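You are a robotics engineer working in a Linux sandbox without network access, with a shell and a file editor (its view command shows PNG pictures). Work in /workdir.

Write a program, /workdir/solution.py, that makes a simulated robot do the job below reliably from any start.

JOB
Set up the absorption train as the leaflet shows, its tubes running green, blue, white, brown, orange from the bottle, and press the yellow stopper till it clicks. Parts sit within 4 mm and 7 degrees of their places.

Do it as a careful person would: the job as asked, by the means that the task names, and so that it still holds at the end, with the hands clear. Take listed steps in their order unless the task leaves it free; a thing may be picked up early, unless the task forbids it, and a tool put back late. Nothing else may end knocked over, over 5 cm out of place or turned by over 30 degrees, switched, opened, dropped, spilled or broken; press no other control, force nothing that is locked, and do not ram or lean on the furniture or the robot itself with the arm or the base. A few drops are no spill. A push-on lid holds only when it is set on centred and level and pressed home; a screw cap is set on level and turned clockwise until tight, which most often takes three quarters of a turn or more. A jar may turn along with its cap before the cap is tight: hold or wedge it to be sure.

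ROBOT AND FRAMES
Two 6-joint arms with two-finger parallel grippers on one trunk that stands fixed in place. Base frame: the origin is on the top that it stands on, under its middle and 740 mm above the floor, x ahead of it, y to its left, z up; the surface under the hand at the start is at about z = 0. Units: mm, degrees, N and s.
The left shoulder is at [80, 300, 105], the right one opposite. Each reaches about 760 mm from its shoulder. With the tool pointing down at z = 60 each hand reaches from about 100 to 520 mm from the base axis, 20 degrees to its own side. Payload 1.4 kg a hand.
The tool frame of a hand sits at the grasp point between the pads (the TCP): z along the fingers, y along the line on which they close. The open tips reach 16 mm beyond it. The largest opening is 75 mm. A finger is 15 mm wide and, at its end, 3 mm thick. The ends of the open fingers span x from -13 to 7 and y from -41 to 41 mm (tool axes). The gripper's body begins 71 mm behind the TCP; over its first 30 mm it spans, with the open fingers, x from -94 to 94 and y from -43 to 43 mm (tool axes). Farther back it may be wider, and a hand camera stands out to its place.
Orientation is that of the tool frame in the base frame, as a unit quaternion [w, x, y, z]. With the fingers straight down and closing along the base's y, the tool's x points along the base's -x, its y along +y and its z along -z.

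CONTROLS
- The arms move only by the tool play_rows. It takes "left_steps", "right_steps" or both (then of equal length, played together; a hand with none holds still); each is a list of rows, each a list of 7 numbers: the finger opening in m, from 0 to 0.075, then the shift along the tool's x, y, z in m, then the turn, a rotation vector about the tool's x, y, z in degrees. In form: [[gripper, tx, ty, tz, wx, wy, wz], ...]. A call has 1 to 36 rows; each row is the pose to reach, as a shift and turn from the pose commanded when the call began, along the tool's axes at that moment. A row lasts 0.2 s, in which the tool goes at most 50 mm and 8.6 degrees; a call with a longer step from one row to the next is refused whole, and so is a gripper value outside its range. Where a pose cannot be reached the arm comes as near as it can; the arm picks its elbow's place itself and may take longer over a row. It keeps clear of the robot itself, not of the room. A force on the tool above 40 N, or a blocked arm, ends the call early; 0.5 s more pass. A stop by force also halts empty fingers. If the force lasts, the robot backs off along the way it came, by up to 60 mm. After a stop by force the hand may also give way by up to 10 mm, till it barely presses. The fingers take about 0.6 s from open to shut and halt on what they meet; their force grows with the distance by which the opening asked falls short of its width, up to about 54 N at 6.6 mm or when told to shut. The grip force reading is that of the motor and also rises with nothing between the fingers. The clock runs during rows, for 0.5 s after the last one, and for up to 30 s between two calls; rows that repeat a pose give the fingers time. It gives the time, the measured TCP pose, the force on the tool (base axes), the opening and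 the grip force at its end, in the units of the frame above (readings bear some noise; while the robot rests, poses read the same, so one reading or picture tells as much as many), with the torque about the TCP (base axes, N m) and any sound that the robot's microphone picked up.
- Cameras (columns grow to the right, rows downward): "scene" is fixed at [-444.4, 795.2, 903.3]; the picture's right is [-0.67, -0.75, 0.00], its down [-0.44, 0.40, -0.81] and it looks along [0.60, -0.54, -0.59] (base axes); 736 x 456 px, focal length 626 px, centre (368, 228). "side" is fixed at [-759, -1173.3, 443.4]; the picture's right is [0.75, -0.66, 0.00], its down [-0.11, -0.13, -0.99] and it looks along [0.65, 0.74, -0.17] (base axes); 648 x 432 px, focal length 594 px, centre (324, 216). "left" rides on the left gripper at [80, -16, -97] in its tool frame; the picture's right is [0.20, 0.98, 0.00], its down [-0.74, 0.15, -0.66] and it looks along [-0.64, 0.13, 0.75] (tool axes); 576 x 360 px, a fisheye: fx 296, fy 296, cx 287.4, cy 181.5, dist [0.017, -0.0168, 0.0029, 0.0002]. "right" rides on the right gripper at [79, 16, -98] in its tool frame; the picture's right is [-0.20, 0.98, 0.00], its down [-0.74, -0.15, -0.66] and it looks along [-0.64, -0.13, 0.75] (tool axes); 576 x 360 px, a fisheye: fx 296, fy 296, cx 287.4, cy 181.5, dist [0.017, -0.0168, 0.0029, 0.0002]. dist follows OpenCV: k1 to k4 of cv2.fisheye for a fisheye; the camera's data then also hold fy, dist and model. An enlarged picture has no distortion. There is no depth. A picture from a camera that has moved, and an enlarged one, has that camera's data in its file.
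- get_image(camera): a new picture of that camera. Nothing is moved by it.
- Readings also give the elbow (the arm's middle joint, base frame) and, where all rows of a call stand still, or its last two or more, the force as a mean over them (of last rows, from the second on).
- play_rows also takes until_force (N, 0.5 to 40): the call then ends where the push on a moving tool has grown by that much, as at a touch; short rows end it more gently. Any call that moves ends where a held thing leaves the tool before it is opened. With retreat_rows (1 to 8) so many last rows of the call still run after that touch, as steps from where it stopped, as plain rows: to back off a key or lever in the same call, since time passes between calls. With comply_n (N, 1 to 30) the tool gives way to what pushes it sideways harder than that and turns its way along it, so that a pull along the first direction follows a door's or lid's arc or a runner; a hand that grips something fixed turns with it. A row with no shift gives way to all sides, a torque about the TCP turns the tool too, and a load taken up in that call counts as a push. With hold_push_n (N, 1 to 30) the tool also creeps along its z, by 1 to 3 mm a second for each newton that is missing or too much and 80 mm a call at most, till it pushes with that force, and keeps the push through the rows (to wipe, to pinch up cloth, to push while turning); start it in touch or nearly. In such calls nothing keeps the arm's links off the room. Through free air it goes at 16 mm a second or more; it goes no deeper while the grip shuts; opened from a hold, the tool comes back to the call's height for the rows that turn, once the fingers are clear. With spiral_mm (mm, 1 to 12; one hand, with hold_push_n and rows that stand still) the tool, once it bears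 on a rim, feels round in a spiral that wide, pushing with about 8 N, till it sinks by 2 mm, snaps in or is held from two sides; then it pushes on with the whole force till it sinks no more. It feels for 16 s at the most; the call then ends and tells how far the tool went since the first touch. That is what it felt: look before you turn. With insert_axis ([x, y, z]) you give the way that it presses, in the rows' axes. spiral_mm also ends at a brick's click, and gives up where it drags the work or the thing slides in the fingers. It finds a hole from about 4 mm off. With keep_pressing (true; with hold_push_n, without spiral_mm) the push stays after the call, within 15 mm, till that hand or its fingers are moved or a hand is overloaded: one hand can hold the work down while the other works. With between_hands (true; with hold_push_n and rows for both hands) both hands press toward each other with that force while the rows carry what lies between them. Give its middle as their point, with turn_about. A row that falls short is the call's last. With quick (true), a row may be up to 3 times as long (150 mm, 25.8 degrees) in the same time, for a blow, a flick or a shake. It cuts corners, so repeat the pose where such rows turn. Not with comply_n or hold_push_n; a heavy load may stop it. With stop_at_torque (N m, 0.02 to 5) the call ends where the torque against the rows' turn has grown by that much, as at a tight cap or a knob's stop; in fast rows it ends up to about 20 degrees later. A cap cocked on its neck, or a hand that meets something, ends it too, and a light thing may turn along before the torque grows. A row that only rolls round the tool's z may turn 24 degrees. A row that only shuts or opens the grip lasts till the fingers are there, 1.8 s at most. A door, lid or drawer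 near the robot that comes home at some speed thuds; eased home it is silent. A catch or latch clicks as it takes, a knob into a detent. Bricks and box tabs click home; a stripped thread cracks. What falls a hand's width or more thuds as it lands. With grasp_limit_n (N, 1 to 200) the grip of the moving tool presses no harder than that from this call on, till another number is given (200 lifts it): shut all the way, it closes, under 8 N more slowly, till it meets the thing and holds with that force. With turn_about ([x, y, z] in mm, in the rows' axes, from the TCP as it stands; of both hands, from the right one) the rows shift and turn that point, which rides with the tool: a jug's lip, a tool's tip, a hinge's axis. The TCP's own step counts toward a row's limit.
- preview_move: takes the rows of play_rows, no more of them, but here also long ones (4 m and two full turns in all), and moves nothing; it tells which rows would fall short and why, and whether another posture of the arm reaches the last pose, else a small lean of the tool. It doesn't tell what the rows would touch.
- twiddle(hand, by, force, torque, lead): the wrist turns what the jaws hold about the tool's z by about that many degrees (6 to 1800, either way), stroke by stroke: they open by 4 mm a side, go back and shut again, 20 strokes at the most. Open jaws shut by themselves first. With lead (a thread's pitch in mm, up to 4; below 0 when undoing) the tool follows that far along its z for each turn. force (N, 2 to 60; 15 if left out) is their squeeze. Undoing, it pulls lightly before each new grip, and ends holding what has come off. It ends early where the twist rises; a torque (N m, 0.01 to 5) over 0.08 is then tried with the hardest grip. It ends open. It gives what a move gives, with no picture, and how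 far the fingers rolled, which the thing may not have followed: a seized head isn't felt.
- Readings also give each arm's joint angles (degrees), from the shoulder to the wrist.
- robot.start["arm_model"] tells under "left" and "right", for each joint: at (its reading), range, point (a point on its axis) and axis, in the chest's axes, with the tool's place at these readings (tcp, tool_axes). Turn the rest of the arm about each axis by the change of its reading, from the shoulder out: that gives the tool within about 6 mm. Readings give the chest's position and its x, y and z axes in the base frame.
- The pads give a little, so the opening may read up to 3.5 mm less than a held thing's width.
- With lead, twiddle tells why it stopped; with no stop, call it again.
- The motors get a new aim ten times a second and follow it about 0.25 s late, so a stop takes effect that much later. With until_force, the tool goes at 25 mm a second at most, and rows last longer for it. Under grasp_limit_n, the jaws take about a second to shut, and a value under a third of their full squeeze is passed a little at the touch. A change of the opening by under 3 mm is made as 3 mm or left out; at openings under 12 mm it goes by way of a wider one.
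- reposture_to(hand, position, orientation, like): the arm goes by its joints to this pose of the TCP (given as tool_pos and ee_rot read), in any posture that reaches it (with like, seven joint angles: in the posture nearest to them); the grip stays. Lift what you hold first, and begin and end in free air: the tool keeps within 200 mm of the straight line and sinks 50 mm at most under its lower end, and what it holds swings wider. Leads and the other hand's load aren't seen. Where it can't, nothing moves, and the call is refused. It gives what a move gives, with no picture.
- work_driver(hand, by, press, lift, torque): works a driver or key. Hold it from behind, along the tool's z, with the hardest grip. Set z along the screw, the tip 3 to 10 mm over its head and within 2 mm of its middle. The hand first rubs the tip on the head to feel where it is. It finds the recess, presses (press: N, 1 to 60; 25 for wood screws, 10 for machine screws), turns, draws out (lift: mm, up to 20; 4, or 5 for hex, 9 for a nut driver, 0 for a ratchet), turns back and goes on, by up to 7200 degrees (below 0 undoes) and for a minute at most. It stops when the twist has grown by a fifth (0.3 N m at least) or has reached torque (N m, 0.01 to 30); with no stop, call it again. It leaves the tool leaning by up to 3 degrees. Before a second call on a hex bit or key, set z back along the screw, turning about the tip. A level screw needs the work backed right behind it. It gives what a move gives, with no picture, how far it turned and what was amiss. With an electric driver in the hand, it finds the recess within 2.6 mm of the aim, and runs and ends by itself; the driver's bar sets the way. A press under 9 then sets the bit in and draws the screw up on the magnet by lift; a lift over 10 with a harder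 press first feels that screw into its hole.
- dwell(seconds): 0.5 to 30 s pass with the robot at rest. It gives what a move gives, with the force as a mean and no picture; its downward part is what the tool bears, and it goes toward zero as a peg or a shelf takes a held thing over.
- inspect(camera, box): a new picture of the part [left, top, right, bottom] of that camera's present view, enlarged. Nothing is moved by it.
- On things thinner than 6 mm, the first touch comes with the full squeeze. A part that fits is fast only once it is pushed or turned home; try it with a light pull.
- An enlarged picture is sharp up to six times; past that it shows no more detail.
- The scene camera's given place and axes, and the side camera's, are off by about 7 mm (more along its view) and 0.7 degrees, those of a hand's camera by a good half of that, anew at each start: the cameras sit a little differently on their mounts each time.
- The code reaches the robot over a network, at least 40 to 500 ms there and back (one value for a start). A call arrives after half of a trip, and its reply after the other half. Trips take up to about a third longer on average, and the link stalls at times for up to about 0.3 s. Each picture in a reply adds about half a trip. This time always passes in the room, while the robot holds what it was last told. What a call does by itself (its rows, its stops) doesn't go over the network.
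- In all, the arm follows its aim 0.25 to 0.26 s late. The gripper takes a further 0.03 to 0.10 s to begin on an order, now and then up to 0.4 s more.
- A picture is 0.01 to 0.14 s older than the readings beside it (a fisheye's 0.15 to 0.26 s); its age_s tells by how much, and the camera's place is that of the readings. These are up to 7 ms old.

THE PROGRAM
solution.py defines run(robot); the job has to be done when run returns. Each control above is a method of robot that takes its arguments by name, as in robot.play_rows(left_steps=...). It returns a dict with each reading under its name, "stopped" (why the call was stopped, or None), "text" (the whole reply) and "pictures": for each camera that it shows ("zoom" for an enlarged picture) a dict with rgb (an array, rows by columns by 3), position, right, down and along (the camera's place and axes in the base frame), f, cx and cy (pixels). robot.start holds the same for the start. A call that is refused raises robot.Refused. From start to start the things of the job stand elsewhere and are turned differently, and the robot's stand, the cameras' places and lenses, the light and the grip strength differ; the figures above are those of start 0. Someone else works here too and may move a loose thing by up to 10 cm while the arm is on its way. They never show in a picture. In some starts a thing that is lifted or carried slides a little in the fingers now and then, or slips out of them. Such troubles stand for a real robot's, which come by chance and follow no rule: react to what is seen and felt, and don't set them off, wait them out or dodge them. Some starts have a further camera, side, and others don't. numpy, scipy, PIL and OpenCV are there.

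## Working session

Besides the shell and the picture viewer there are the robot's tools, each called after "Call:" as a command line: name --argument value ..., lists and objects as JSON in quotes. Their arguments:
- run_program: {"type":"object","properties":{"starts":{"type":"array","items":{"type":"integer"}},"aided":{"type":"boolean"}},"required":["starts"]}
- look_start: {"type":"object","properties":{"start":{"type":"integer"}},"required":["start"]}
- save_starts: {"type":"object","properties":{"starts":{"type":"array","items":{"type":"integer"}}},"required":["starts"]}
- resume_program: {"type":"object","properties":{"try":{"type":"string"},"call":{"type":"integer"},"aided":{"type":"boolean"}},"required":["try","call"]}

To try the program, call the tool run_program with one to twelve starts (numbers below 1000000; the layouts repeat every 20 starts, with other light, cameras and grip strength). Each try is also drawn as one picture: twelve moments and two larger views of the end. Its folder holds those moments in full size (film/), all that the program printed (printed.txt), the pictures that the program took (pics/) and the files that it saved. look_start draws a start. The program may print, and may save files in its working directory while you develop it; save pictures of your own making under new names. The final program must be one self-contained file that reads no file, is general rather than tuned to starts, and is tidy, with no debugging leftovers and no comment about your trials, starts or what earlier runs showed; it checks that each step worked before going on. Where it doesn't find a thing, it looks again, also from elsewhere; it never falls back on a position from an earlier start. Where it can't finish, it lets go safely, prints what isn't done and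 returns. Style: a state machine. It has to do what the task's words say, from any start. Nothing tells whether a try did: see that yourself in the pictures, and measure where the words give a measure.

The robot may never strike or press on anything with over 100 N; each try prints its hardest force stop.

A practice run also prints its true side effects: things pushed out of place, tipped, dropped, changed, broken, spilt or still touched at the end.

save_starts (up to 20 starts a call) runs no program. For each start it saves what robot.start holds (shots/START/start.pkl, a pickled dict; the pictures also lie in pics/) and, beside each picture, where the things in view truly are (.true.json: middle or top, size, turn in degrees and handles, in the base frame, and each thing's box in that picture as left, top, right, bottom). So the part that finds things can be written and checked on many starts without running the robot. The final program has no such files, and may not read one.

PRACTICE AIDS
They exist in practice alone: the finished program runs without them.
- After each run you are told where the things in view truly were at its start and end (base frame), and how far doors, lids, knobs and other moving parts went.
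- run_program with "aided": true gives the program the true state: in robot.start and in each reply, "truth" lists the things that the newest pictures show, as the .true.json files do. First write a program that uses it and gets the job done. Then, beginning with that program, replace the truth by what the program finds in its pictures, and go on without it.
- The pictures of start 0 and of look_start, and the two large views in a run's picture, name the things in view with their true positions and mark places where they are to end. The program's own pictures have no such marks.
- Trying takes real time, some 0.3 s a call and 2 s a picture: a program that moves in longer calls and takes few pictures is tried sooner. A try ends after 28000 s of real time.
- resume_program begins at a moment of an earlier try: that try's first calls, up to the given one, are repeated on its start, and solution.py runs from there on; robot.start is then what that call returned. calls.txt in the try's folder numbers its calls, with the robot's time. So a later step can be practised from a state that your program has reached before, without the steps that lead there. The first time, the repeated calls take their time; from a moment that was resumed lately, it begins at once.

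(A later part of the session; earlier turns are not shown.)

```bash
cd /workdir; cat src/c_*.py src/d_*.py
```

```text
# ------------------------------------------------------------------- vision

class Shot:
    """A picture with its camera, and the fitting of edge models to it."""

    def __init__(self, picture):
        self.rgb, self.focal = picture["rgb"], picture["f"]
        self.middle = np.array([picture["cx"], picture["cy"]]) - 0.5
        self.bend = picture["dist"] if picture.get("model") == "fisheye" else None
        self.place = pose(np.c_[picture["right"], picture["down"], picture["along"]], picture["position"])
        self.size = np.array(self.rgb.shape[1::-1])
        image = np.float32(self.rgb)
        self.image = image / (cv2.GaussianBlur(image.mean(2), (0, 0), 10)[..., None] + 30)
        self.sharp = cv2.GaussianBlur(self.image, (0, 0), 0.9)
        grain = np.median(norm(self.sharp[:, 1:] - self.sharp[:, :-1], axis=2))
        self.faint = max(0.008, 1.3 * grain)
        self.slopes = {}

    def pixels(self, points):
        if self.bend is None:
            return points[..., :2] / np.maximum(points[..., 2:], 1) * self.focal + self.middle
        aside = np.hypot(points[..., :1], points[..., 1:2]) + 1e-6
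        off_axis = np.minimum(np.arctan2(aside, points[..., 2:]), 1.5)
        square = off_axis * off_axis
        k1, k2, k3, k4 = map(float, self.bend)
        bent = off_axis * (1 + square * (k1 + square * (k2 + square * (k3 + square * k4))))
        return points[..., :2] * (bent * self.focal / aside) + self.middle

    def inside(self, pixels, margin=3):
        x, y = pixels[..., 0], pixels[..., 1]
        return (x > margin) & (y > margin) & (x < self.size[0] - 1 - margin) & (y < self.size[1] - 1 - margin)

    def project(self, view, edges):
        """Pixels of the edge points and their inward normals, for one view or many."""
        points = apply(view, edges[:, :3])
        pixels = self.pixels(points)
        along = unit(self.pixels(points + 0.3 * rotate(view, edges[:, 3:6])) - pixels)
        return pixels, along[..., ::-1] * (1, -1)

    @staticmethod
    def response(change, cues):
        """How much a change of colour looks like the expected edge."""
        signed = np.einsum("...c,...c->...", change, cues)
        return np.where(cues.any(-1), signed, np.sqrt(np.einsum("...c,...c->...", change, change)))

    def score(self, views, edges, blur):
        """For each view, how well the edges lie on the picture's at this blur (0 to 1)."""
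        if blur not in self.slopes:
            soft = cv2.GaussianBlur(self.image, (0, 0), blur)
            self.slopes[blur] = np.stack(np.gradient(soft, axis=(1, 0)), axis=2) * np.float32(blur ** 0.8)
        cues, scores = np.float32(edges[:, 6:]), []
        for part in np.array_split(views, len(views) * len(edges) // 100000 + 1):
            pixels, normals = self.project(part, edges)
            seen = self.inside(pixels)
            x, y = np.moveaxis(np.int32(pixels * seen[..., None] + 0.5), -1, 0)
            slope, normals = self.slopes[blur][y, x], np.float32(normals)
            across = slope[..., 0, :] * normals[..., :1] + slope[..., 1, :] * normals[..., 1:]
            along = slope[..., 0, :] * normals[..., 1:] - slope[..., 1, :] * normals[..., :1]
            clear = np.maximum(self.response(across, cues) - 1.5 * np.abs(self.response(along, cues)), 0)
            scores.append((seen * clear / (clear + 2.5 * self.faint)).mean(1))
        return np.concatenate(scores)

    def nearest_edges(self, pixels, normals, cues, reach):
        """Offset along each normal to the likeliest edge, and how clear that is (0 to 1)."""
        offsets = np.arange(-reach - 1, reach + 1.01, 0.5)
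        grid = np.float32(pixels[:, None] + offsets[:, None] * normals[:, None])
        aside = np.float32(normals[:, None, ::-1] * (1, -1))
        profile = np.mean([cv2.remap(self.sharp, grid + np.float32(k) * aside, None, cv2.INTER_LINEAR,
                                     borderMode=cv2.BORDER_REPLICATE) for k in (-2, -1, 0, 1, 2)], axis=0)
        slope = self.response(profile[:, 2:] - profile[:, :-2], cues[:, None])
        before, here, after = slope[:, :-2], slope[:, 1:-1], slope[:, 2:]
        peaks = np.where((here >= before) & (here > after), np.maximum(here, 0), 0)
        offsets = offsets[2:-2]
        best = (np.arange(len(pixels)),
                np.argmax(peaks / (peaks + 4 * self.faint) * np.exp(-(offsets / reach) ** 2), axis=1))
        fine = 0.25 * (before - after)[best] / np.minimum((before - 2 * here + after)[best], -1e-9)
        clearness = np.clip(peaks[best] / self.faint - 0.7, 0, 1) * self.inside(pixels)
        return offsets[best[1]] + np.clip(fine, -0.25, 0.25), clearness

    def sensitivity(self, view, step, edges):
        """How far each edge point moves along its normal with each part of the step."""
        pixels, normals = self.project(view @ exp(step), edges)
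        moved = self.pixels(apply(view @ exp(step + 0.01 * np.eye(6)), edges[:, :3]))
        return pixels, normals, ((moved - pixels) * normals).sum(-1).T / 0.01

    def search(self, view, doubt, edges):
        """The likeliest few steps from the expected view, within the covariance doubt."""
        edges = edges[::len(edges) // 110 + 1]
        _, _, slopes = self.sensitivity(view, np.zeros(6), edges)
        grip = slopes.T @ slopes / len(edges)
        spreads = np.sqrt(np.abs(np.linalg.eigvals(grip @ doubt)))
        blurs = [blur for blur in (6.0, 3.0) if spreads.max() > 2.2 * blur] + [1.5]
        count = int(np.clip(60 * np.prod(1 + spreads / blurs[0]), 500, 50000))
        steps = 1.2 * RANDOM.normal(size=(count, 6)) @ np.linalg.cholesky(doubt).T
        weight = inv(doubt)

        def merit(tried, blur):
            return self.score(view @ exp(tried), edges, blur) - 0.002 * ((tried @ weight) * tried).sum(1)

        keep = 60 if count > 10000 else 14
        steps = steps[np.argsort(-merit(steps, blurs[0]))[:keep]]
        for blur in blurs:
            for stride in (0.8, 0.5, 0.3):
                spread = np.linalg.cholesky(inv(weight + grip / blur ** 2)) * stride
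                tried = steps[:, None] + RANDOM.normal(size=(len(steps), 30, 6)) @ spread.T
                tried[:, 0] = steps
                merits = merit(tried.reshape(-1, 6), blur).reshape(len(steps), -1)
                steps = tried[np.arange(len(steps)), merits.argmax(1)]
            steps = steps[np.argsort(-merits.max(1))[:max(8, len(steps) // 2)]]
        distinct = []
        for step in steps:
            if all((step - other) @ grip @ (step - other) > 4 for other in distinct):
                distinct.append(step)
        return distinct[:3]

    def polish(self, view, doubt, step, edges_at):
        """Fit closely.  Gives the step, its covariance, and the share and number of edge points found."""
        weight = inv(doubt)
        for reach in (5, 3.5, 2.5, 2):
            if reach in (5, 2.5):
                edges = edges_at(view @ exp(step))
            if len(edges) < 12:
                return step, doubt, 0.0, 0
            pixels, normals, slopes = self.sensitivity(view, step, edges)
            offsets, clearness = self.nearest_edges(pixels, normals, edges[:, 6:], reach)
            change = np.zeros(6)
            for _ in range(6):
                misses = offsets - slopes @ change
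                trust = 2 * clearness / (1 + (misses / (0.3 * reach)) ** 2) ** 2
                information = slopes.T @ (slopes * trust[:, None]) + weight
                change = np.linalg.solve(information, slopes.T @ (trust * offsets) - weight @ step)
            step = step + change
        found = clearness * np.exp(-(misses / 1.0) ** 2)
        return step, inv(information), found.mean(), found.sum()

    def colour(self, points):
        """The median colour at those of the points (camera axes) that are in the picture."""
        pixels = self.pixels(points)
        x, y = np.int32(pixels[self.inside(pixels)] + 0.5).T
        return np.median(self.rgb[y, x], axis=0) if len(x) > 5 else None


# --------------------------------------------------------------------- arms

JOINTS = [0, 1, 3, 4, 5, 6]
WIDE_OPEN = 75.0


class Chain:
    """Kinematics of one arm, for many postures at once."""

    def __init__(self, start, side):
        model = start["arm_model"][side]
        chest = pose(np.transpose(start["chest axes"]), start["chest position"])
        self.zero = np.array(model["at"])[JOINTS]
        self.limits = np.array(model["range"])[JOINTS] + np.outer([0, 0, 1, 0, 0, 0], (10, 0))
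        self.points = apply(chest, np.array(model["point"])[JOINTS])
        self.axes = unit(rotate(chest, np.array(model["axis"])[JOINTS]))
        self.tool = chest @ pose(np.transpose(model["tool_axes"]), model["tcp"])
        self.foot = self.points[0] * (1, 1, 0)

    def forward(self, angles):
        """Tool poses, and the points and axes of the joints."""
        link, points, axes = np.tile(np.eye(4), (len(angles), 1, 1)), [], []
        for point, axis, turned in zip(self.points, self.axes, (angles - self.zero).T):
            points.append(link[:, :3, :3] @ point + link[:, :3, 3])
            axes.append(link[:, :3, :3] @ axis)
            joint = exp(np.outer(turned, np.r_[0, 0, 0, axis]))
            joint[:, :3, 3] = point - joint[:, :3, :3] @ point
            link = link @ joint
        return link @ self.tool, np.stack(points, 1), np.stack(axes, 1)

    def solve(self, goals):
        """Joint angles for the poses, and how many degrees they keep from the limits (below 0: out of reach)."""
        wrist = goals[:, :3, 3] - 165 * goals[:, :3, 2]
        outward = heading((goals[:, :3, 3] + 3 * wrist - 4 * self.foot).T)
        roll = (outward - heading(goals[:, :3, 1].T) + 270) % 360 - 180
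        sense = self.axes[0, 2]
        angles = np.tile([0.0, 20, 70, 55, 90, 0], (len(goals), 1))
        angles[:, 0], angles[:, 5] = sense * outward, sense * np.clip(roll, -110, 110)
        for _ in range(22):
            tools, points, axes = self.forward(angles)
            turned = Rotation.from_matrix(goals[:, :3, :3] @ tools[:, :3, :3].swapaxes(1, 2)).as_rotvec()
            error = np.c_[goals[:, :3, 3] - tools[:, :3, 3], 200 * turned]
            if np.abs(error).max() < 0.05:
                break
            slopes = np.concatenate([np.cross(axes, tools[:, None, :3, 3] - points), 200 * axes], axis=2)
            step = np.linalg.solve(slopes @ slopes.swapaxes(1, 2) + 30 * np.eye(6), slopes @ error[..., None])[..., 0]
            angles += np.degrees(step / np.maximum(1, np.abs(step).max(1, keepdims=True) / 0.35))
        room = np.minimum(angles - self.limits[:, 0], self.limits[:, 1] - angles).min(1)
        return angles, np.where(norm(error, axis=1) < 1, room, -30)

    def loads(self, angles):
        """Rough torques (N m) of the arm's own weight about its joints."""
        tools, points, axes = self.forward(angles)
        ends = np.concatenate([points[:, 1:], (tools[:, :3, 3] - 50 * tools[:, :3, 2])[:, None]], axis=1)
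        middles, torques = (points + ends) / 2, np.zeros(angles.shape)
        for link, mass in enumerate((0, 1.3, 1.0, 0.4, 0.35, 0.6)):
            levers = middles[:, link, None] - points[:, :link + 1]
            torques[:, :link + 1] += (np.cross(levers, (0, 0, -0.0098 * mass)) * axes[:, :link + 1]).sum(-1)
        return torques


class Arm:
    """An arm's readings, and the errors that lie between them and the truth."""

    BASE, OFFSET, SAG, MOUNT, REST = slice(0, 6), slice(6, 12), slice(12, 18), slice(18, 24), slice(24, 30)
    DOUBT = np.r_[6, 6, 6, 0.3, 0.3, 0.3, 1.5, 1.5, 1.5, 2.5, 2.5, 2.5, 0, 0.2, 0.2, 0.8, 0.8, 0,
                  4, 4, 4, 0.25, 0.25, 0.25, 0.8, 0.8, 0.8, 0.3, 0.3, 0.3]
    parent = None

    def __init__(self, start, side):
        self.name, self.chain = side, Chain(start, side)
        self.errors = np.zeros(len(self.DOUBT))
        self.take(start)
        self.fisheye = Shot(start["pictures"][side])
        self.lens, self.command = inv(self.read) @ self.fisheye.place, self.read
        self.opening, self.seen_at, self.lead = WIDE_OPEN, self.angles, np.zeros(6)

    def take(self, reply):
        w, x, y, z = reply[self.name + "_ee_rot"]
        self.read = pose(Rotation.from_quat([x, y, z, w]).as_matrix(), reply[self.name + "_tool_pos"])
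        self.angles = np.array(reply[self.name + "_joint angles"])[JOINTS]
        self.width = reply[self.name + "_width"]
        self.force = np.array(reply[self.name + "_ft_force"])

    def learn_lead(self):
        """Note by how much the command has to lead the tool in free air."""
        self.lead = self.lead + 0.65 * (difference(self.read, self.command) - self.lead)

    def truth(self, reads, angles):
        """Where the tool truly is at these readings."""
        bent = angles + self.errors[self.OFFSET] + self.errors[self.SAG] * self.chain.loads(angles)
        correction = self.chain.forward(bent)[0] @ inv(self.chain.forward(angles)[0])
        return exp(self.errors[self.BASE]) @ correction @ reads @ exp(self.errors[self.REST])

    def readings_for(self, goals):
        """The readings that put the tool truly at the goals, and the room left in the joints."""
        reads = inv(self.place() @ inv(self.read)) @ goals
        for _ in range(2):
            angles, room = self.chain.solve(reads)
            reads = reads @ inv(self.truth(reads, angles)) @ goals
        return reads, room

    def place(self):
        return self.truth(self.read[None], self.angles[None])[0]

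    def eye(self):
        """The camera in the tool's frame."""
        return displaced(self.lens, self.errors[self.MOUNT])

    def nudge(self, step):
        self.errors = self.errors + step

    def hull(self, opening):
        """Points on the hand's surface, in the tool's frame."""
        finger = FINGER_SKIN + (0, opening / 2, 0)
        return np.vstack([finger, finger * (1, -1, 1), BODY_SKIN, apply(self.eye(), CAMERA_SKIN)])
```

```bash
cd /workdir; cat src/e_*.py src/f_*.py src/g_*.py
```

```text
# -------------------------------------------------------------- world model

PICTURE_DOUBT = np.array([0.12, 0.12, 0.35, 0.2, 0.2, 0.1])     # of one fit, in camera axes
FOUND = 0.42                                                    # share of a model's edges that must show


class Thing:
    """Something with a shape, posed in the frame of its parent: a holder, a hand or the table (None)."""

    def __init__(self, name, shape, parent, local):
        self.name, self.shape, self.parent, self.local = name, shape, parent, local

    def place(self):
        return self.local if self.parent is None else self.parent.place() @ self.local

    def nudge(self, step):
        self.local = self.local @ exp(step)

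    def lineage(self):
        return [self] + (self.parent.lineage() if isinstance(self.parent, Thing) else [self.parent] * bool(self.parent))


class World:
    """The arms and the things, with one covariance over all their errors."""

    def __init__(self, arms):
        self.arms, self.things, self.slots = arms, [], {}
        self.doubt = np.zeros((0, 0))
        self.unknown_below = 135.0
        for arm in arms:
            arm.fingers = Thing("fingers", None, arm, np.eye(4))
            self.reset(arm, arm.DOUBT)
            self.reset(arm.fingers, np.zeros(6))

    def reset(self, owner, sigmas):
        """Forget what is known of the owner's errors, down to these standard deviations."""
        if owner not in self.slots:
            self.slots[owner] = np.arange(len(sigmas)) + len(self.doubt)
            self.doubt = np.pad(self.doubt, (0, len(sigmas)))
        slots = self.slots[owner]
        self.doubt[slots], self.doubt[:, slots] = 0, 0
        self.loosen(owner, sigmas)

    def loosen(self, owner, sigmas, pivot=0.0):
        """Allow for a further change; a thing turns about the height pivot on its axis."""
        spread = np.diag(np.array(sigmas, float))
        spread[0, 4], spread[1, 3] = -np.radians(sigmas[4]) * pivot, np.radians(sigmas[3]) * pivot
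        self.doubt[np.ix_(self.slots[owner], self.slots[owner])] += spread @ spread.T

    def put(self, thing, parent, local, sigmas, pivot=0.0):
        thing.parent, thing.local = parent, local
        if thing not in self.things:
            self.things.append(thing)
        self.reset(thing, np.zeros(6))
        self.loosen(thing, sigmas, pivot)
        return thing

    def arm_moved(self, arm):
        """The unexplained rest of an arm's error fades as its posture changes."""
        kept = np.exp(-max(norm(arm.angles - arm.seen_at), 0.5) / 30)
        slots = self.slots[arm][arm.REST]
        arm.errors[arm.REST] *= kept
        self.doubt[slots] *= kept
        self.doubt[:, slots] *= kept
        self.doubt[slots, slots] += (1 - kept ** 2) * arm.DOUBT[arm.REST] ** 2
        arm.seen_at = arm.angles

    @staticmethod
    def view(arm, thing):
        """The thing in the frame of the arm's camera."""
        if thing.parent is arm:
            return inv(arm.eye()) @ thing.local
        return inv(arm.place() @ arm.eye()) @ thing.place()

    def screens(self, arm, thing):
        """Every piece that may hide the thing from the arm's camera, each with its pose there."""
        solids = [(self.view(arm, other), other.shape.pieces) for other in self.things if other is not thing]
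        solids.append((inv(arm.eye()), Fingers(arm.width + 1).pieces + HAND_BODY[:1]))
        return [(view, [piece for piece in pieces if piece.hides]) for view, pieces in solids]

    @staticmethod
    def unhidden(points, screens):
        """Which of the points (camera axes) have no piece before them."""
        shown, rays = np.ones(len(points), bool), unit(points)
        for view, pieces in screens:
            back = inv(view)
            local = apply(back, points)
            for piece in pieces:
                centre = view[:3, :3] @ piece.centre + view[:3, 3]
                near = shown & (centre @ centre - (rays @ centre) ** 2 < piece.radius ** 2)
                if near.any():
                    shown[near] = ~piece.blocks(back[:3, 3], local[near])
        return shown

    def edges(self, shot, thing, view, screens, anywhere=False):
        """The edge points of the thing, and of what it holds if asked anywhere, that show in this view."""
        members = [other for other in self.things if other.parent is thing] if anywhere else []
        parts = [(np.eye(4), thing.shape)] + [(other.local, other.shape) for other in members]
        rows = []
        for local, shape in parts:
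            found = shape.edges(inv(view @ local)[:3, 3], 5 / shot.focal)
            rows.append(np.c_[apply(local, found[:, :3]), rotate(local, found[:, 3:6]), found[:, 6:]])
        rows = np.vstack(rows)
        if screens is not None:
            rows = rows[shot.inside(shot.pixels(apply(view, rows[:, :3])))]
        own = [(view @ local, [piece for piece in shape.pieces if piece.hides]) for local, shape in parts]
        return rows[self.unhidden(apply(view, rows[:, :3]), own + (screens or []))]

    def locate(self, arm, shot, thing, anywhere=False, least=FOUND):
        """Fit the thing to the picture and take that in.  Gives the share of its edges that showed, or 0."""
        view = self.view(arm, thing)
        owners = list(dict.fromkeys([arm] + thing.lineage()))
        slots, slopes = np.concatenate([self.slots[owner] for owner in owners]), []
        for owner in owners:
            for step in 0.01 * np.eye(len(self.slots[owner])):
                owner.nudge(step)
                slopes.append(log(inv(view) @ self.view(arm, thing)) / 0.01)
                owner.nudge(-step)
        slopes = np.transpose(slopes)
        screens = self.screens(arm, thing) if thing in self.things else []
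        if anywhere:
            screens = screens[-1:]
        edges = self.edges(shot, thing, view, None if anywhere else screens, anywhere)
        if len(edges) < 12:
            return 0.0
        centre = shift(*apply(view, edges[:, :3]).mean(0))
        scale = np.r_[np.full(3, centre[2, 3] / 140), 1, 1, 1]
        bias = log(inv(view) @ centre @ exp(np.diag(PICTURE_DOUBT * scale)) @ inv(centre) @ view)
        doubt = slopes @ self.doubt[np.ix_(slots, slots)] @ slopes.T + bias.T @ bias

        def edges_at(tried):
            return self.edges(shot, thing, tried, screens, anywhere)

        fits = [shot.polish(view, doubt, step, edges_at) for step in shot.search(view, doubt, edges)]
        step, left, share, count = max(fits, key=lambda fit: fit[2] * fit[3] - 0.5 * fit[0] @ inv(doubt) @ fit[0])
        if share < least or count < 14 or step @ inv(doubt) @ step > 60:
            return 0.0
        gain = self.doubt[:, slots] @ slopes.T @ inv(doubt)
        self.doubt = self.doubt - gain @ (doubt - left) @ gain.T
        expected = view @ exp(slopes @ gain[slots] @ step)
        for _ in range(2):
            for owner, own in self.slots.items():
                owner.nudge(gain[own] @ step)
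            step = log(inv(self.view(arm, thing)) @ expected)
        return share


# ----------------------------------------------------------------- planning

HOVER = 30.0            # height over a grasp from which the hand comes down, and to which it withdraws


class Trouble(Exception):
    """A step didn't work out."""


class Space:
    """The free space over the bench."""

    AMPLE = 22.0

    def __init__(self, world, ignored=None):
        standing = [thing for thing in world.things if thing is not ignored and thing.parent not in world.arms]
        self.tree = cKDTree(np.vstack([TRUNK_SKIN] + [apply(thing.place(), thing.shape.skin) for thing in standing]))
        self.floor = world.unknown_below

    def clearance(self, tools, points):
        """For each tool pose, how far the points that ride with the tool keep from everything."""
        placed = apply(tools, points)
        distance = self.tree.query(placed, distance_upper_bound=self.AMPLE)[0]
        return np.minimum(np.minimum(distance, placed[..., 2] - self.floor).min(-1), self.AMPLE)


def scattered(start, goal, count):
    """Poses above and around the straight way, some of them leaning a little more."""
    places = start @ exp(RANDOM.uniform(-0.4, 1.4, (count, 1)).clip(0, 1) * log(inv(start) @ goal))
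    scatter = RANDOM.choice((0, 0.4, 1, 1), (count, 1))
    shifts = np.c_[RANDOM.uniform((-130, -80), (25, 80), (count, 2)) * scatter, 130 * RANDOM.random(count) ** 2]
    leans = RANDOM.uniform(-12, 0, (count, 1)) * scatter * (0, 0, 0, 0, 1, 0)
    return exp(np.pad(shifts, ((0, 0), (0, 3)))) @ places @ exp(leans)


def find_way(arm, goal, space, points):
    """The corners of a clear way that the arm can go, or None.  Two trees of ways grow till they meet."""
    ends = np.array([arm.place(), goal])
    tight = np.minimum(space.clearance(ends, points), 8)

    def free(poses):
        distances = norm(poses[:, None, :3, 3] - ends[:, :3, 3], axis=2)
        need = np.minimum((tight + 0.2 * distances).min(1), space.AMPLE) - 2.5
        good = arm.readings_for(poses)[1] > 0.3
        good[good] = space.clearance(poses[good], points) > need[good]
        return good

    def linked(a, b):
        path = between(a, b, 11, 5)
        return free(path[::4]).all() and free(path).all()

    def nearest(tree, place):
        return min(tree, key=lambda branch: norm(branch[-1][:3, 3] - place[:3, 3]))

    if linked(*ends):
        return [goal]
    trees = [[ends[0]]], [[goal]]
    for aim in scattered(*ends, 500):
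        if not free(aim[None])[0]:
            continue
        branches = [nearest(tree, aim) for tree in trees]
        links = [linked(branch[-1], aim) for branch in branches]
        if all(links):
            way, corners = [ends[0]], branches[0][1:] + [aim] + branches[1][::-1]
            while corners:
                farthest = next((k for k in range(len(corners) - 1, 0, -1) if linked(way[-1], corners[k])), 0)
                way, corners = way + [corners[farthest]], corners[farthest + 1:]
            return way[1:]
        for tree, branch, link in zip(trees, branches, links):
            tree += [branch + [aim]] * int(link)
    return None


def viewpoints(arm, spot, space, swing=0.0):
    """Tool poses from which the spot shows below the fingertips, the best first."""
    outward = heading(spot - arm.chain.foot)
    options = list(itertools.product(range(-80, 81, 10), (20, 25, 30, 40), range(230, 400, 30)))
    options.sort(key=lambda option: abs(option[0] - swing) + 1.5 * option[1] + 0.2 * abs(option[2] - 290))
    tools = np.array([shift(*spot) @ pointing(outward + azimuth, tilt)
                      @ shift(*-apply(arm.eye(), distance * unit(np.array([[0, -0.3, 1]])))[0])
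                      for azimuth, tilt, distance in options])
    for tool in tools[arm.readings_for(tools)[1] > 3]:
        if space.clearance(tool, arm.hull(WIDE_OPEN)) > 15:
            yield tool


class Grip:
    """A way to hold a part: the point held, its width, the spot on the pads, and the hand's directions."""

    def __init__(self, point, width, pad, azimuths, tilts, cost=0.0):
        self.point, self.width, self.opening = np.array(point, float), width, min(width + 16, WIDE_OPEN)
        options = list(itertools.product(azimuths, tilts))
        self.tools = np.array([shift(*point) @ pointing(*option) @ shift(*-np.array(pad)) for option in options])
        self.costs = np.array([cost + 0.1 * tilt for _, tilt in options])


AROUND = np.arange(0, 360, 7.5)
SOCKET_GRIPS = [Grip((0, side * NECK, HEIGHT - 7), 21, (0, 0, 4), AROUND[:24] + half, range(25, 56, 5), 3 * far)
                for side in (-1, 1) for half in (0, 180) for far in [(side > 0) == (half == 0)]]
GRIPS = {
    TUBE: SOCKET_GRIPS,
    BOTTLE: SOCKET_GRIPS + [Grip((0, 0, 88), 40, (0, 0, 0), (90, 270), range(15, 51, 5), -9)],
    BRIDGE: [Grip((0, 0, 44), 13, (-3, 0, 2), (0, 180), np.arange(35, 61, 2.5))],
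    GUARD: [Grip((0, 0, 62), 18, (0, 0, 4), AROUND, range(30, 71, 5))],
    FUNNEL: [Grip((0, 0, 97), 21, (0, 0, 7), AROUND, range(40, 81, 5))],
    STOPPER: [Grip((0, 0, 27), 16, (1, 0, 11), AROUND, np.arange(30, 66, 2.5))],
}


def raised(place, heights):
    return np.array([shift(z=height) @ place for height in heights])


def choose_grasp(arm, world, part, lift, seat, entry):
    """The best grip, tool pose in the part's frame and turn of the part on its seat, or None."""
    space, options = Space(world, part), []
    for grip, flip in itertools.product(GRIPS[part.shape], (np.eye(4), turn(z=180))):
        stations = np.vstack([raised(part.place(), (0, HOVER, lift)), raised(seat @ flip, (0, HOVER, entry))])
        tools = stations @ grip.tools[:, None]
        near = np.flatnonzero((tools[:, :, :3, 2] * unit(tools[:, :, :3, 3] - arm.chain.foot))[..., :2].sum(-1).min(1) > 0)
        if len(near):
            rooms = arm.readings_for(tools[near].reshape(-1, 4, 4))[1].reshape(len(near), -1).min(1)
            options += [(grip.costs[i] + 0.6 * max(0, 9 - room), grip, grip.tools[i], flip, tools[i])
                        for i, room in zip(near, rooms) if room > 1.5]
    best, least = None, np.inf
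    for cost, grip, grasp, flip, tools in sorted(options, key=lambda option: option[0]):
        if cost < least:
            clearance = space.clearance(tools, arm.hull(grip.opening)).min()
            if clearance > 3.5 and cost + 0.8 * max(0, 11 - clearance) < least:
                best, least = (grip, grasp, flip), cost + 0.8 * max(0, 11 - clearance)
    return best


# --------------------------------------------------------- moving and looking

class Hands:
    """Moves the arms to true poses and takes pictures into the world model."""

    def __init__(self, robot):
        self.robot = robot
        self.left, self.right = Arm(robot.start, "left"), Arm(robot.start, "right")
        self.world = World([self.left, self.right])
        self.heard = ""

    def play(self, arm, commands, **options):
        """Command the poses row by row.  Gives whether the arm got through them."""
        for first in range(0, len(commands), 36):
            part = np.array(commands[first:first + 36])
            steps = log(inv(arm.command) @ part) / (1000, 1000, 1000, 1, 1, 1)
            rows = np.c_[np.full(len(part), arm.opening / 1000), steps].tolist()
            reply = self.robot.play_rows(**{arm.name + "_steps": rows}, **options)
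            arm.take(reply)
            self.world.arm_moved(arm)
            self.heard = reply["text"]
            if reply["stopped"] or any("out of reach" in key for key in reply):
                arm.command = arm.read
                return False
            arm.command = part[-1]
        return True

    def set_opening(self, arm, opening, **options):
        arm.opening = opening
        self.play(arm, [arm.command] * 3, **options)

    def travel(self, arm, goal):
        """Go to the goal by a clear way."""
        points = [arm.hull(max(arm.width, arm.opening))]
        points += [apply(thing.local, thing.shape.skin) for thing in self.world.things if thing.parent is arm]
        way = find_way(arm, goal, Space(self.world), np.vstack(points)[::2])
        if way is None:
            raise Trouble(f"no clear way for the {arm.name} arm")
        commands = [arm.command]
        for corner in arm.readings_for(np.array(way))[0]:
            corner = displaced(corner, arm.lead)
            commands += list(between(commands[-1], corner, 32, 7)) + [corner]
        if self.play(arm, commands[1:]):
            arm.learn_lead()
        elif norm(difference(arm.place(), goal)[:3]) > 10:
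            raise Trouble(f"the {arm.name} arm was stopped on its way")

    def guide(self, arm, goals, stride=8, **options):
        """Command the tool straight from goal to goal.  What it meets holds it back, as on a spring."""
        commands = [arm.command]
        for read in arm.readings_for(np.array(goals))[0]:
            commands += list(between(commands[-1], displaced(read, arm.lead), stride, 3))
        return self.play(arm, commands[1:], **options)

    def glide(self, arm, goal):
        """Go straight to the goal through free air."""
        if self.guide(arm, between(arm.place(), goal, 40, 20), 14):
            arm.learn_lead()

    def settle(self, arm, goal, tip=np.eye(4), within=1.0):
        """Work the joints' friction out, till the point tip on the tool is where the goal puts it."""
        for _ in range(5):
            miss = difference(arm.place() @ tip, goal @ tip)
            if norm(miss[:3]) < within and norm(miss[3:]) < within:
                return
            self.glide(arm, goal)

    def picture(self, arm, focus=None):
        """A picture of the hand's camera, enlarged round the points focus (base frame) if they allow it."""
        if focus is not None:
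            pixels = arm.fisheye.pixels(apply(inv(arm.place() @ arm.eye()), focus)).clip(0, arm.fisheye.size)
            side = int(np.clip(np.ptp(pixels, axis=0).max() + 40, 150, arm.fisheye.size[1] - 2))
            corner = ((pixels.min(0) + pixels.max(0) - side) / 2).clip(1, arm.fisheye.size - side - 1).astype(int)
            box = [*corner.tolist(), *(corner + side).tolist()]
            return Shot(self.robot.inspect(camera=arm.name, box=box)["pictures"]["zoom"])
        return Shot(self.robot.get_image(camera=arm.name)["pictures"][arm.name])

    def look(self, arm, things, focus=None):
        """Take a picture and fit the things to it.  Gives the picture and those things that showed."""
        shot = self.picture(arm, focus)
        return shot, [thing for thing in things if self.world.locate(arm, shot, thing)]

    def sight_fingers(self, arm, shot):
        """Find the camera's place on the hand from the fingertips."""
        arm.fingers.shape = Fingers(arm.width)
        return self.world.locate(arm, shot, arm.fingers, least=0.6)
```

```bash
cd /workdir; cat src/h_*.py; cat dev/tail.py dev/build.py dev/exp.py dev/load.py dev/m.py dev/sub.py
```

```text
# ----------------------------------------------------------------- the task

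ORDER = ["green", "blue", "white", "brown", "orange"]
FILLINGS = np.array([(68, 102, 76), (62, 72, 108), (165, 165, 155), (82, 67, 56), (138, 88, 54)])
IN_SLOT, IN_CUP = [0.5, 0.5, 0.7, 1, 1, 1], [0.4, 0.4, 0.3, 1.2, 1.2, 0.6]
SQUEEZE = 50


def hues(colours):
    """The colours free of the camera's cast, with little weight on their brightness."""
    logs = np.log(np.array(colours) + 5)
    logs -= logs.mean(0)
    return logs - 0.7 * logs.mean(1, keepdims=True)


class Seat:
    """Where a part goes: a place in a holder, or one or two sockets given as (vessel, point)."""

    def __init__(self, holder, local, depth, sockets=()):
        self.holder, self.local, self.depth, self.sockets = holder, local, depth, sockets

    def place(self):
        place = self.holder.place() @ self.local
        if len(self.sockets) == 2:
            first, second = [apply(vessel.place(), np.array([point]))[0] for vessel, point in self.sockets]
            along = unit(second - first)
            across = unit(np.cross(place[:3, 2], along))
            return pose(np.c_[along, across, np.cross(along, across)], (first + second) / 2)
        return place

    def marks(self):
        """The things to look at in order to know the place, the largest first."""
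        return list(dict.fromkeys(self.holder.lineage()[::-1] + [vessel for vessel, _ in self.sockets]))


class Step:
    def __init__(self, arm, part, seat, lift):
        self.arm, self.part, self.seat, self.lift = arm, part, seat, lift
        self.grip = self.grasp = self.flip = None
        self.tries = 0

    def target(self):
        return self.seat.place() @ self.flip


class State(enum.Enum):
    SURVEY, APPROACH, GRASP, LIFT, CARRY, INSERT, RELEASE, CHECK, NEXT, GIVE_UP, DONE = range(11)


class Assembly:
    """The state machine.  Each state is the method of that name, which gives the next state."""

    def __init__(self, robot):
        self.hands = Hands(robot)
        self.world, self.left, self.right = self.hands.world, self.hands.left, self.hands.right
        self.steps, self.state = [], State.SURVEY

    def run(self):
        while self.state is not State.DONE:
            try:
                self.state = getattr(self, self.state.name.lower())()
            except Trouble as trouble:
                print(f"{self.state.name.lower()}: {trouble}")
                self.state = State.GIVE_UP

    @property
    def step(self):
        return self.steps[0]

    # Finding things

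    def add(self, name, shape, parent, local, sigmas, pivot=0.0):
        return self.world.put(Thing(name, shape, parent, local), parent, local, sigmas, pivot)

    def visit(self, arm, thing, swing):
        """Bring the thing into the view of the arm's camera, from a direction that differs by the swing."""
        spot = thing.place()[:3, 3] + (0, 0, 0.7 * thing.shape.skin[:, 2].max())
        for tool in itertools.islice(viewpoints(arm, spot, Space(self.world), swing), 1):
            self.hands.travel(arm, tool)
            return True
        return False

    def seek(self, arm, thing, reach, turned):
        """Search for a thing round the place where it is thought to be, till two views agree on it."""
        parent, local = thing.parent, thing.local
        for swing, grown in ((0, 1), (35, 1), (-35, 1.3), (60, 1.5), (-60, 1.5)):
            self.world.put(thing, parent, local, [reach * grown, reach * grown, 0, 0, 0, turned * grown])
            if self.visit(arm, thing, swing):
                shot = self.hands.picture(arm)
                self.hands.sight_fingers(arm, shot)
                if self.world.locate(arm, shot, thing, anywhere=True) and self.confirm(arm, thing, 30 - swing):
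                    return
        raise Trouble(f"the {thing.name} wasn't found")

    def confirm(self, arm, thing, swing):
        if not self.visit(arm, thing, swing):
            return False
        shot = self.hands.picture(arm)
        self.hands.sight_fingers(arm, shot)
        return self.world.locate(arm, shot, thing)

    def name_tubes(self, tubes):
        """Tell the tubes by the colours of their fillings."""
        colours = {tube: [] for tube in tubes}
        filling = np.array([(0, y, z) for y in (-NECK, NECK) for z in range(58, 88, 2)])
        for swing in (0, 30, -30, 55, -55):
            self.visit(self.left, self.stand, swing)
            shot, seen = self.hands.look(self.left, [self.stand] + tubes)
            for tube in set(tubes) & set(seen):
                points = apply(self.world.view(self.left, tube), filling)
                colour = shot.colour(points[self.world.unhidden(points, self.world.screens(self.left, tube))])
                colours[tube] += [] if colour is None else [colour]
            if all(colours.values()):
                found, known = hues([np.mean(colours[tube], axis=0) for tube in tubes]), hues(FILLINGS)
                order = min(itertools.permutations(range(5)), key=lambda order: norm(found[list(order)] - known))
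                print([np.mean(colours[tube], axis=0) for tube in tubes], order, norm(found[list(order)] - known))
                for colour, index in zip(ORDER, order):
                    tubes[index].name = colour + " tube"
                return [tubes[index] for index in order]
        raise Trouble("the tubes' colours couldn't be told")

    def park(self, arm):
        side = np.sign(arm.chain.foot[1])
        self.hands.travel(arm, shift(*arm.chain.foot) @ turn(z=35 * side) @ shift(270, 0, 250) @ pointing(0, 40))

    # States

    def survey(self):
        left, right = self.left, self.right
        for arm in (left, right):
            outward = heading(arm.read[:3, 3] - arm.chain.foot)
            goal = shift(*arm.read[:2, 3], 205) @ pointing(outward, 28)
            self.hands.play(arm, between(arm.command, goal, 25, 7))
        across = turn(z=-90)
        self.stand = self.add("tube stand", STAND, None, shift(330, 400) @ across, np.zeros(6))
        tubes = [self.add("tube", TUBE, self.stand, slot, IN_SLOT, 40) for slot in STAND_SLOTS]
        self.seek(left, self.stand, 65, 6)
        bottle = self.add("bottle", BOTTLE, self.stand, shift(0, -115, TRAY_FLOOR), np.zeros(6))
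        self.seek(left, bottle, 30, 10)
        tubes = self.name_tubes(tubes)
        self.rack = self.add("rack", RACK, None, shift(270, self.stand.place()[1, 3] - 330) @ across, np.zeros(6))
        self.seek(left, self.rack, 55, 6)
        self.park(left)
        self.tray = self.add("tray", TRAY, None, self.rack.place() @ shift(325, 35), np.zeros(6))
        bridges = [self.add("bridge", BRIDGE, self.tray, shift(*cup, 5), IN_CUP, PLUG) for cup in BRIDGE_CUPS]
        guard, funnel, stopper = [
            self.add(name, shape, self.tray, shift(*cup, 5), IN_CUP[:5] + [0], PLUG) for name, shape, cup in
            (("guard tube", GUARD, GUARD_CUP), ("funnel", FUNNEL, FUNNEL_CUP), ("stopper", STOPPER, STOPPER_CUP))]
        self.seek(right, self.tray, 45, 8)
        if sum(bool(self.confirm(right, self.rack, swing)) for swing in (0, 35)) == 0:
            self.seek(right, self.rack, 45, 8)
        self.world.unknown_below = 0.0
        self.park(right)

        vessels, neck = [bottle] + tubes, HEIGHT - PLUG
        for index, vessel in enumerate(vessels):
            seat = Seat(self.rack, shift((index - 2.5) * PITCH, 0, RACK_FLOOR), RACK_TOP - RACK_FLOOR)
            self.steps.append(Step(left, vessel, seat, 20 if vessel is bottle else STAND_TOP + 10))
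        for bridge, index in zip(bridges, (1, 3, 0, 2, 4)):
            y = NECK if index % 2 else -NECK
            sockets = [(vessel, (0, y, neck)) for vessel in vessels[index:index + 2]]
            seat = Seat(self.rack, shift((index - 2) * PITCH, y, RACK_FLOOR + neck), PLUG, sockets)
            self.steps.append(Step(right, bridge, seat, HOVER))
        for part, holder, local in ((guard, tubes[-1], shift(0, NECK, neck)), (funnel, bottle, shift(0, NECK, neck)),
                                    (stopper, funnel, shift(z=104 - PLUG))):
            self.steps.append(Step(right, part, Seat(holder, local, PLUG), HOVER))
        return State.APPROACH

    def approach(self):
        """Choose a grasp, go over it and find the part anew."""
        step, arm, part = self.step, self.step.arm, self.step.part
        choice = choose_grasp(arm, self.world, part, step.lift, step.seat.place(), step.seat.depth + 15)
        if choice is None:
            raise Trouble(f"no grasp found for the {part.name}")
        step.grip, step.grasp, step.flip = choice
        arm.opening = step.grip.opening
        self.hands.travel(arm, shift(z=HOVER) @ part.place() @ step.grasp)
        if part not in self.hands.look(arm, part.lineage()[::-1], apply(part.place(), part.shape.skin))[1]:
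            raise Trouble(f"the {part.name} isn't where it was")
        return State.GRASP

    def grasp(self):
        step, arm, part = self.step, self.step.arm, self.step.part
        self.hands.settle(arm, shift(z=HOVER) @ part.place() @ step.grasp, within=3)
        self.hands.glide(arm, part.place() @ step.grasp)
        shot, _ = self.hands.look(arm, [part], apply(part.place(), part.shape.skin))
        self.hands.sight_fingers(arm, shot)
        self.hands.settle(arm, part.place() @ step.grasp, within=1.6)
        held = inv(arm.place()) @ part.place()
        self.hands.set_opening(arm, 0, grasp_limit_n=SQUEEZE)
        if not -4.5 < arm.width - step.grip.width < 2.5:
            raise Trouble(f"the fingers didn't close on the {part.name}")
        self.world.put(part, arm, held, [1.2, 1.2, 1.2, 2, 2, 2], step.grip.point[2])
        return State.LIFT

    def lift(self):
        step, arm, part = self.step, self.step.arm, self.step.part
        self.hands.glide(arm, shift(z=step.lift) @ arm.place())
        if not self.hands.look(arm, [part], apply(part.place(), part.shape.skin))[1]:
            raise Trouble(f"the {part.name} isn't in the hand")
        return State.CARRY

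    def over_seat(self, height):
        """The tool's pose that holds the part this high over its seat."""
        return shift(z=height) @ self.step.target() @ inv(self.step.part.local)

    def look_at_seat(self):
        step, arm, part = self.step, self.step.arm, self.step.part
        mouth = apply(step.target(), part.shape.skin[part.shape.skin[:, 2] < step.seat.depth]) + (0, 0, -10)
        focus = None if step.seat.depth > PLUG else np.vstack([mouth, apply(part.place(), part.shape.skin)])
        self.world.loosen(part, [0.3, 0.3, 0.3, 0.5, 0.5, 0.5], step.grip.point[2])
        return self.hands.look(arm, step.seat.marks() + [part], focus)[1]

    def carry(self):
        step, arm = self.step, self.step.arm
        goal = self.over_seat(step.seat.depth + 15)
        if step.seat.depth > PLUG:
            goal = shift(*-45 * unit(goal[:2, 2])) @ goal
        self.hands.travel(arm, goal)
        seen = self.look_at_seat()
        if step.part not in seen or step.seat.holder not in seen:
            raise Trouble(f"the {step.part.name} and its place aren't both seen")
        return State.INSERT

    def corner_first(self, height, inset, lean):
        """The tool's pose that holds the bottle with one corner low and set in from its pocket's corner."""
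        corner = np.array([20.0, -31.0, 0.0])
        tipped = shift(*corner - inset * np.sign(corner)) @ turn(x=lean, y=lean) @ shift(*-corner)
        return shift(z=height) @ self.step.seat.place() @ tipped @ self.step.flip @ inv(self.step.part.local)

    def height(self):
        """How high the held part is over its seat."""
        return (inv(self.step.target()) @ self.step.part.place())[2, 3]

    def insert(self):
        step, arm, part = self.step, self.step.arm, self.step.part
        depth = step.seat.depth
        self.hands.glide(arm, self.over_seat(depth + 12))
        self.look_at_seat()
        if part.shape is BOTTLE:
            self.hands.settle(arm, self.corner_first(depth + 4, 2.8, 5), part.local)
            self.look_at_seat()
            self.hands.settle(arm, self.corner_first(depth + 4, 2.8, 5), part.local)
            print(difference(self.corner_first(depth + 4, 2.8, 5) @ part.local, part.place()))
            self.hands.guide(arm, [self.corner_first(depth - 6, 2.8, 5)], 3)
            print(difference(self.corner_first(depth - 6, 2.8, 5) @ part.local, part.place()))
            print(self.height())
            self.hands.guide(arm, [self.corner_first(depth - 7, -4, 5), self.corner_first(depth - 16, -4, 4)], 2)
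            print(self.height())
            self.hands.guide(arm, [self.corner_first(depth - 22, 0, 0)], 2)
        else:
            self.hands.settle(arm, self.over_seat(depth + 3), part.local)
            self.hands.guide(arm, [self.over_seat(max(depth - 22, 0))], 4)
        print(self.height())
        if self.height() > depth - 7:
            raise Trouble(f"the {part.name} doesn't go in")
        self.hands.guide(arm, [self.over_seat(15), self.over_seat(-8)] if depth > PLUG else [self.over_seat(-8)])
        print(self.height())
        self.look_at_seat()
        print(self.height())
        return State.RELEASE

    def release(self):
        step, arm, part = self.step, self.step.arm, self.step.part
        self.hands.guide(arm, [shift(z=-2) @ arm.place()])
        local = inv(step.seat.holder.place()) @ step.target()
        self.hands.set_opening(arm, step.grip.opening)
        arm.lead = np.zeros(6)
        self.world.put(part, step.seat.holder, local, [1, 1, 1.5, 1.5, 1.5, 1.5], step.seat.depth)
        self.hands.glide(arm, shift(z=HOVER) @ arm.place())
        return State.CHECK

    def check(self):
        step, arm, part = self.step, self.step.arm, self.step.part
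        if part not in self.hands.look(arm, step.seat.marks() + [part], apply(part.place(), part.shape.skin))[1]:
            raise Trouble(f"the {part.name} isn't on its seat")
        print(f"{part.name} placed", difference(step.target(), part.place()).round(1))
        return State.NEXT

    def next(self):
        done = self.steps.pop(0)
        if not self.steps or self.step.arm is not done.arm:
            self.park(done.arm)
        return State.APPROACH if self.steps else State.DONE

    def give_up(self):
        print("Not done:", ", ".join(step.part.name for step in self.steps))
        return State.DONE


def run(robot):
    Assembly(robot).run()
# ---- development hooks
import pickle, time, os, io, traceback
np.set_printoptions(precision=1, suppress=True, linewidth=200)
SHARED = {n: v for n, v in list(globals().items()) if isinstance(v, Shape)}
SHARED.update({f"grip{n}{i}": g for n, s in list(SHARED.items()) for i, g in enumerate(GRIPS.get(s, []))})
class _P(pickle.Pickler):
    def persistent_id(s, o):
        if isinstance(o, Spy): return "robot"
        if isinstance(o, (Shape, Grip)):
            for n, v in SHARED.items():
                if v is o: return n
        if isinstance(o, State): return "state:" + o.name
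        if isinstance(o, type) and globals().get(o.__name__) is o: return "class:" + o.__name__
    def reducer_override(s, o):
        if isinstance(o, Shot): return (Shot, (o.picture,))
        return NotImplemented
class _U(pickle.Unpickler):
    robot = None
    def persistent_load(s, n):
        if n == "robot": return s.robot
        if n.startswith("state:"): return State[n[6:]]
        if n.startswith("class:"): return globals()[n[6:]]
        return SHARED[n]
def dump(o, name):
    with open(name, "wb") as f: _P(f).dump(o)
def undump(name, robot=None):
    u = _U(open(name, "rb")); u.robot = robot; return u.load()
class Spy:
    def __init__(s, robot): s.robot, s.start, s.Refused, s.calls, s.truth, s.time = robot, robot.start, robot.Refused, 0, {}, 0
    def __getattr__(s, n):
        f = getattr(s.robot, n)
        def call(**k):
            s.calls += 1
            r = f(**k); s.last = r; s.time = r.get("time", s.time)
            if r.get("truth"): s.truth = r["truth"]
            return r
        return call
DEV = type("D", (), dict(n=0, fits=[], moves=[], shot=None, spy=None, verbose=1, a=None))
_shot = Shot.__init__
def shot_init(s, p): _shot(s, p); s.picture = p
Shot.__init__ = shot_init
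def draw(world, arm, shot, fits):
    im = shot.rgb.copy()
    for t, share, anywhere in fits:
        v = world.view(arm, t); E = world.edges(shot, t, v, world.screens(arm, t) if t in world.things else [], anywhere)
        if len(E) == 0: continue
        u, n = shot.project(v, E); d, c = shot.nearest_edges(u, n, E[:, 6:], 2)
        for p, ok in zip(u, c * np.exp(-d * d)):
            cv2.circle(im, (int(p[0] * 16), int(p[1] * 16)), 10, (0, 255, 255) if ok > 0.4 else (255, 0, 255) if share else (255, 0, 0), -1, cv2.LINE_AA, 4)
    return np.ascontiguousarray(im[::-1, ::-1])
_pic = Hands.picture
def picture(s, arm, focus=None):
    shot = _pic(s, arm, focus); DEV.n = DEV.spy.calls; DEV.fits = []
    dump((DEV.a, arm, shot), f"look{DEV.n:03d}.pkl"); return shot
Hands.picture = picture
_loc = World.locate
def locate(s, arm, shot, thing, anywhere=False, **k):
    before = s.view(arm, thing); t = time.time(); r = _loc(s, arm, shot, thing, anywhere, **k)
    if DEV.spy is None: return r
    DEV.fits.append((thing, r, anywhere)); d = log(inv(before) @ s.view(arm, thing))
    print(f"    [{DEV.n}] {arm.name[0]} {thing.name} {r:.2f} d={d}" + (f" {time.time()-t:.0f}s" if time.time() - t > 1 else ""))
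    im = draw(s, arm, shot, DEV.fits)
    cv2.putText(im, f"{DEV.n} " + " ".join(f"{t.name[:6]}:{r:.2f}" for t, r, _ in DEV.fits), (3, 14), 0, 0.45, (255, 255, 0), 1, cv2.LINE_AA)
    cv2.imwrite(f"o{DEV.n:03d}.jpg", im[..., ::-1], [1, 92]); return r
World.locate = locate
_play = Hands.play
def play(s, arm, commands, **k):
    goal = commands[-1]; start = arm.read; r = _play(s, arm, commands, **k); last = DEV.spy.last
    DEV.moves.append((DEV.spy.calls, arm.name, goal, arm.read, arm.force, r))
    extra = {a: b for a, b in last.items() if not any(w in a for w in ("left", "right", "chest", "pictures", "text", "time", "truth")) and b}
    if DEV.verbose or not r or extra:
        print(f"  ({DEV.spy.calls}) {arm.name[0]} n={len(commands)} at {arm.place()[:3, 3]} lag {difference(goal, arm.read)} F {arm.force} w {arm.width} g {last[arm.name + '_gripper_force']}", k or "", "" if r else "SHORT " + str([a for a in last if "reach" in a]), extra or "")
    return r
Hands.play = play
def wrap(name):
    f = getattr(Assembly, name)
    def g(s):
        dump((s, DEV.spy.calls), f"state{DEV.spy.calls:03d}.pkl")
        print(f"== {name} {s.step.part.name if s.steps else ''} call {DEV.spy.calls} t={DEV.spy.time}")
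        if STOP_AT and s.steps and STOP_AT(s, name): return State.DONE
        r = f(s)
        if name == "approach" and s.step.grip is not None:
            z = (s.step.part.place() @ s.step.grasp)[:3, 2]; print(f"   grasp az {heading(z):.0f} tilt {angle(z, np.array([0, 0, -1])):.0f} point {s.step.grip.point}")
        return r
    setattr(Assembly, name, g)
for st in State:
    if st is not State.DONE: wrap(st.name.lower())
RESUME, STOP_AT, AFTER = None, None, None
def run(robot):
    DEV.spy = spy = Spy(robot)
    try:
        if RESUME:
            a, spy.calls = undump(RESUME, spy)
        else:
            a = Assembly(spy)
        DEV.a = a
        if "experiment" in globals(): experiment(a)
        else: a.run()
        if AFTER: AFTER(a)
    except Exception: traceback.print_exc(file=__import__("sys").stdout)
    pickle.dump(DEV.moves, open("moves.pkl", "wb"))
    print("real", time.process_time())
import sys,glob
def source(): return ''.join(open(f).read() for f in sorted(glob.glob('/workdir/src/*.py')))
if __name__=='__main__':
    s=source()
    for extra in sys.argv[1:]: s+='\n\n'+(open(f'/workdir/dev/{extra}.py').read() if extra.isidentifier() else extra+'\n')
    open('/workdir/solution.py','w').write(s)
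RESUME='/workdir/runs/007_start0/state026.pkl'
def experiment(a):
    for arm in a.world.arms: arm.lead=np.zeros(6)
    a.run()
import sys,types,pickle,json,time,glob,os
sys.path.insert(0,'/workdir/dev')
from build import source
open('/workdir/tmp/sol.py','w').write(source()+'\n\n'+open('/workdir/dev/tail.py').read())
sys.path.insert(0,'/workdir/tmp')
import sol
from sol import *
from PIL import Image
np.set_printoptions(precision=2,suppress=True,linewidth=200)
def overlay(world,arm,shot,things,scale=1,anywhere=False):
    im=cv2.resize(shot.rgb,None,fx=scale,fy=scale,interpolation=cv2.INTER_CUBIC)
    for t in things:
        v=world.view(arm,t); E=world.edges(shot,t,v,world.screens(arm,t) if t in world.things else [],anywhere)
        if len(E)==0: continue
        u,n=shot.project(v,E); d,c=shot.nearest_edges(u,n,E[:,6:],2)
        for p,ok in zip(u,c*np.exp(-d*d)):
            p=(p+.5)*scale-.5; cv2.circle(im,(int(p[0]*16),int(p[1]*16)),10,(0,255,255) if ok>0.4 else (255,0,255),-1,cv2.LINE_AA,4)
    return np.ascontiguousarray(im[::-1,::-1])
def sheet(ims,cols,out='/workdir/tmp/a.png'):
    w=max(i.shape[1] for i in ims); h=max(i.shape[0] for i in ims)
    W=np.zeros((h*((len(ims)+cols-1)//cols),w*cols,3),np.uint8)
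    for k,i in enumerate(ims): W[(k//cols)*h:(k//cols)*h+i.shape[0],(k%cols)*w:(k%cols)*w+i.shape[1]]=i
    Image.fromarray(W).save(out)

def rundir(n): return glob.glob(f'/workdir/runs/{int(n):03d}_*')[0]
def getlook(run,n): return sol.undump(f'{rundir(run)}/look{n:03d}.pkl')
def getstate(run,n): return sol.undump(f'{rundir(run)}/state{n:03d}.pkl')[0]
def named(a,name): return [t for t in a.world.things if t.name.startswith(name)]
def fitshape(cases,make,p,steps,rounds=3,doubt=np.diag([2,2,2,1.5,1.5,1.5])**2):
    """cases: (world,arm,shot,thing); coordinate descent on shape parameters"""
    views=[w.view(a,t) for w,a,sh,t in cases]; scr=[w.screens(a,t) for w,a,sh,t in cases]
    def merit(p,keep=False):
        S=make(**p); tot=[]
        for k,(w,a,sh,t) in enumerate(cases):
            t.shape=S; at=lambda v:w.edges(sh,t,v,scr[k])
            st,_,share,n=sh.polish(views[k],doubt,np.zeros(6),at); tot.append(share)
            if keep: views[k]=views[k]@exp(st)
        return np.mean(tot)
    best=merit(p,True); steps=dict(steps)
    for r in range(rounds):
        for k,s in steps.items():
            c=[(merit({**p,k:p[k]+s*m}),m) for m in(-3,-2,-1,1,2,3)]
            v,m=max(c)
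            if v>best: p[k]=round(p[k]+s*m,2); best=merit(p,True)
        steps={k:s*.6 for k,s in steps.items()}; print(round(best,3),p)
    S=make(**p); ims=[]
    for k,(w,a,sh,t) in enumerate(cases):
        t.shape=S; t.local=t.local@inv(w.view(a,t))@views[k]; ims.append(overlay(w,a,sh,[t]))
    return ims
import sys,glob,cv2,numpy as np
# usage: m.py run cols scale n n n ...   (overlays; p123 = raw picture; f3 = film)
run=glob.glob(f'/workdir/runs/{int(sys.argv[1]):03d}_*')[0]; cols=int(sys.argv[2]); sc=float(sys.argv[3]); ims=[]
for n in sys.argv[4:]:
    if n[0]=='f': im=cv2.imread(sorted(glob.glob(run+'/film/*.*g'))[int(n[1:])])
    else: im=cv2.imread(f'{run}/o{int(n):03d}.jpg')
    ims.append(cv2.resize(im,None,fx=sc,fy=sc,interpolation=cv2.INTER_AREA if sc<1 else cv2.INTER_CUBIC))
w=max(i.shape[1] for i in ims); rows=[]
for k in range(0,len(ims),cols):
    r=ims[k:k+cols]; W=np.zeros((max(i.shape[0] for i in r),w*cols,3),np.uint8)
    for j,i in enumerate(r): W[:i.shape[0],j*w:j*w+i.shape[1]]=i
    rows.append(W)
cv2.imwrite('/workdir/tmp/a.png',np.vstack(rows))
def sub(f,a,b):
    import glob
    f=glob.glob(f'/workdir/src/{f}*')[0] if '/' not in f else f
    s=open(f).read(); assert s.count(a)==1,(f,a,s.count(a)); open(f,'w').write(s.replace(a,b))
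```

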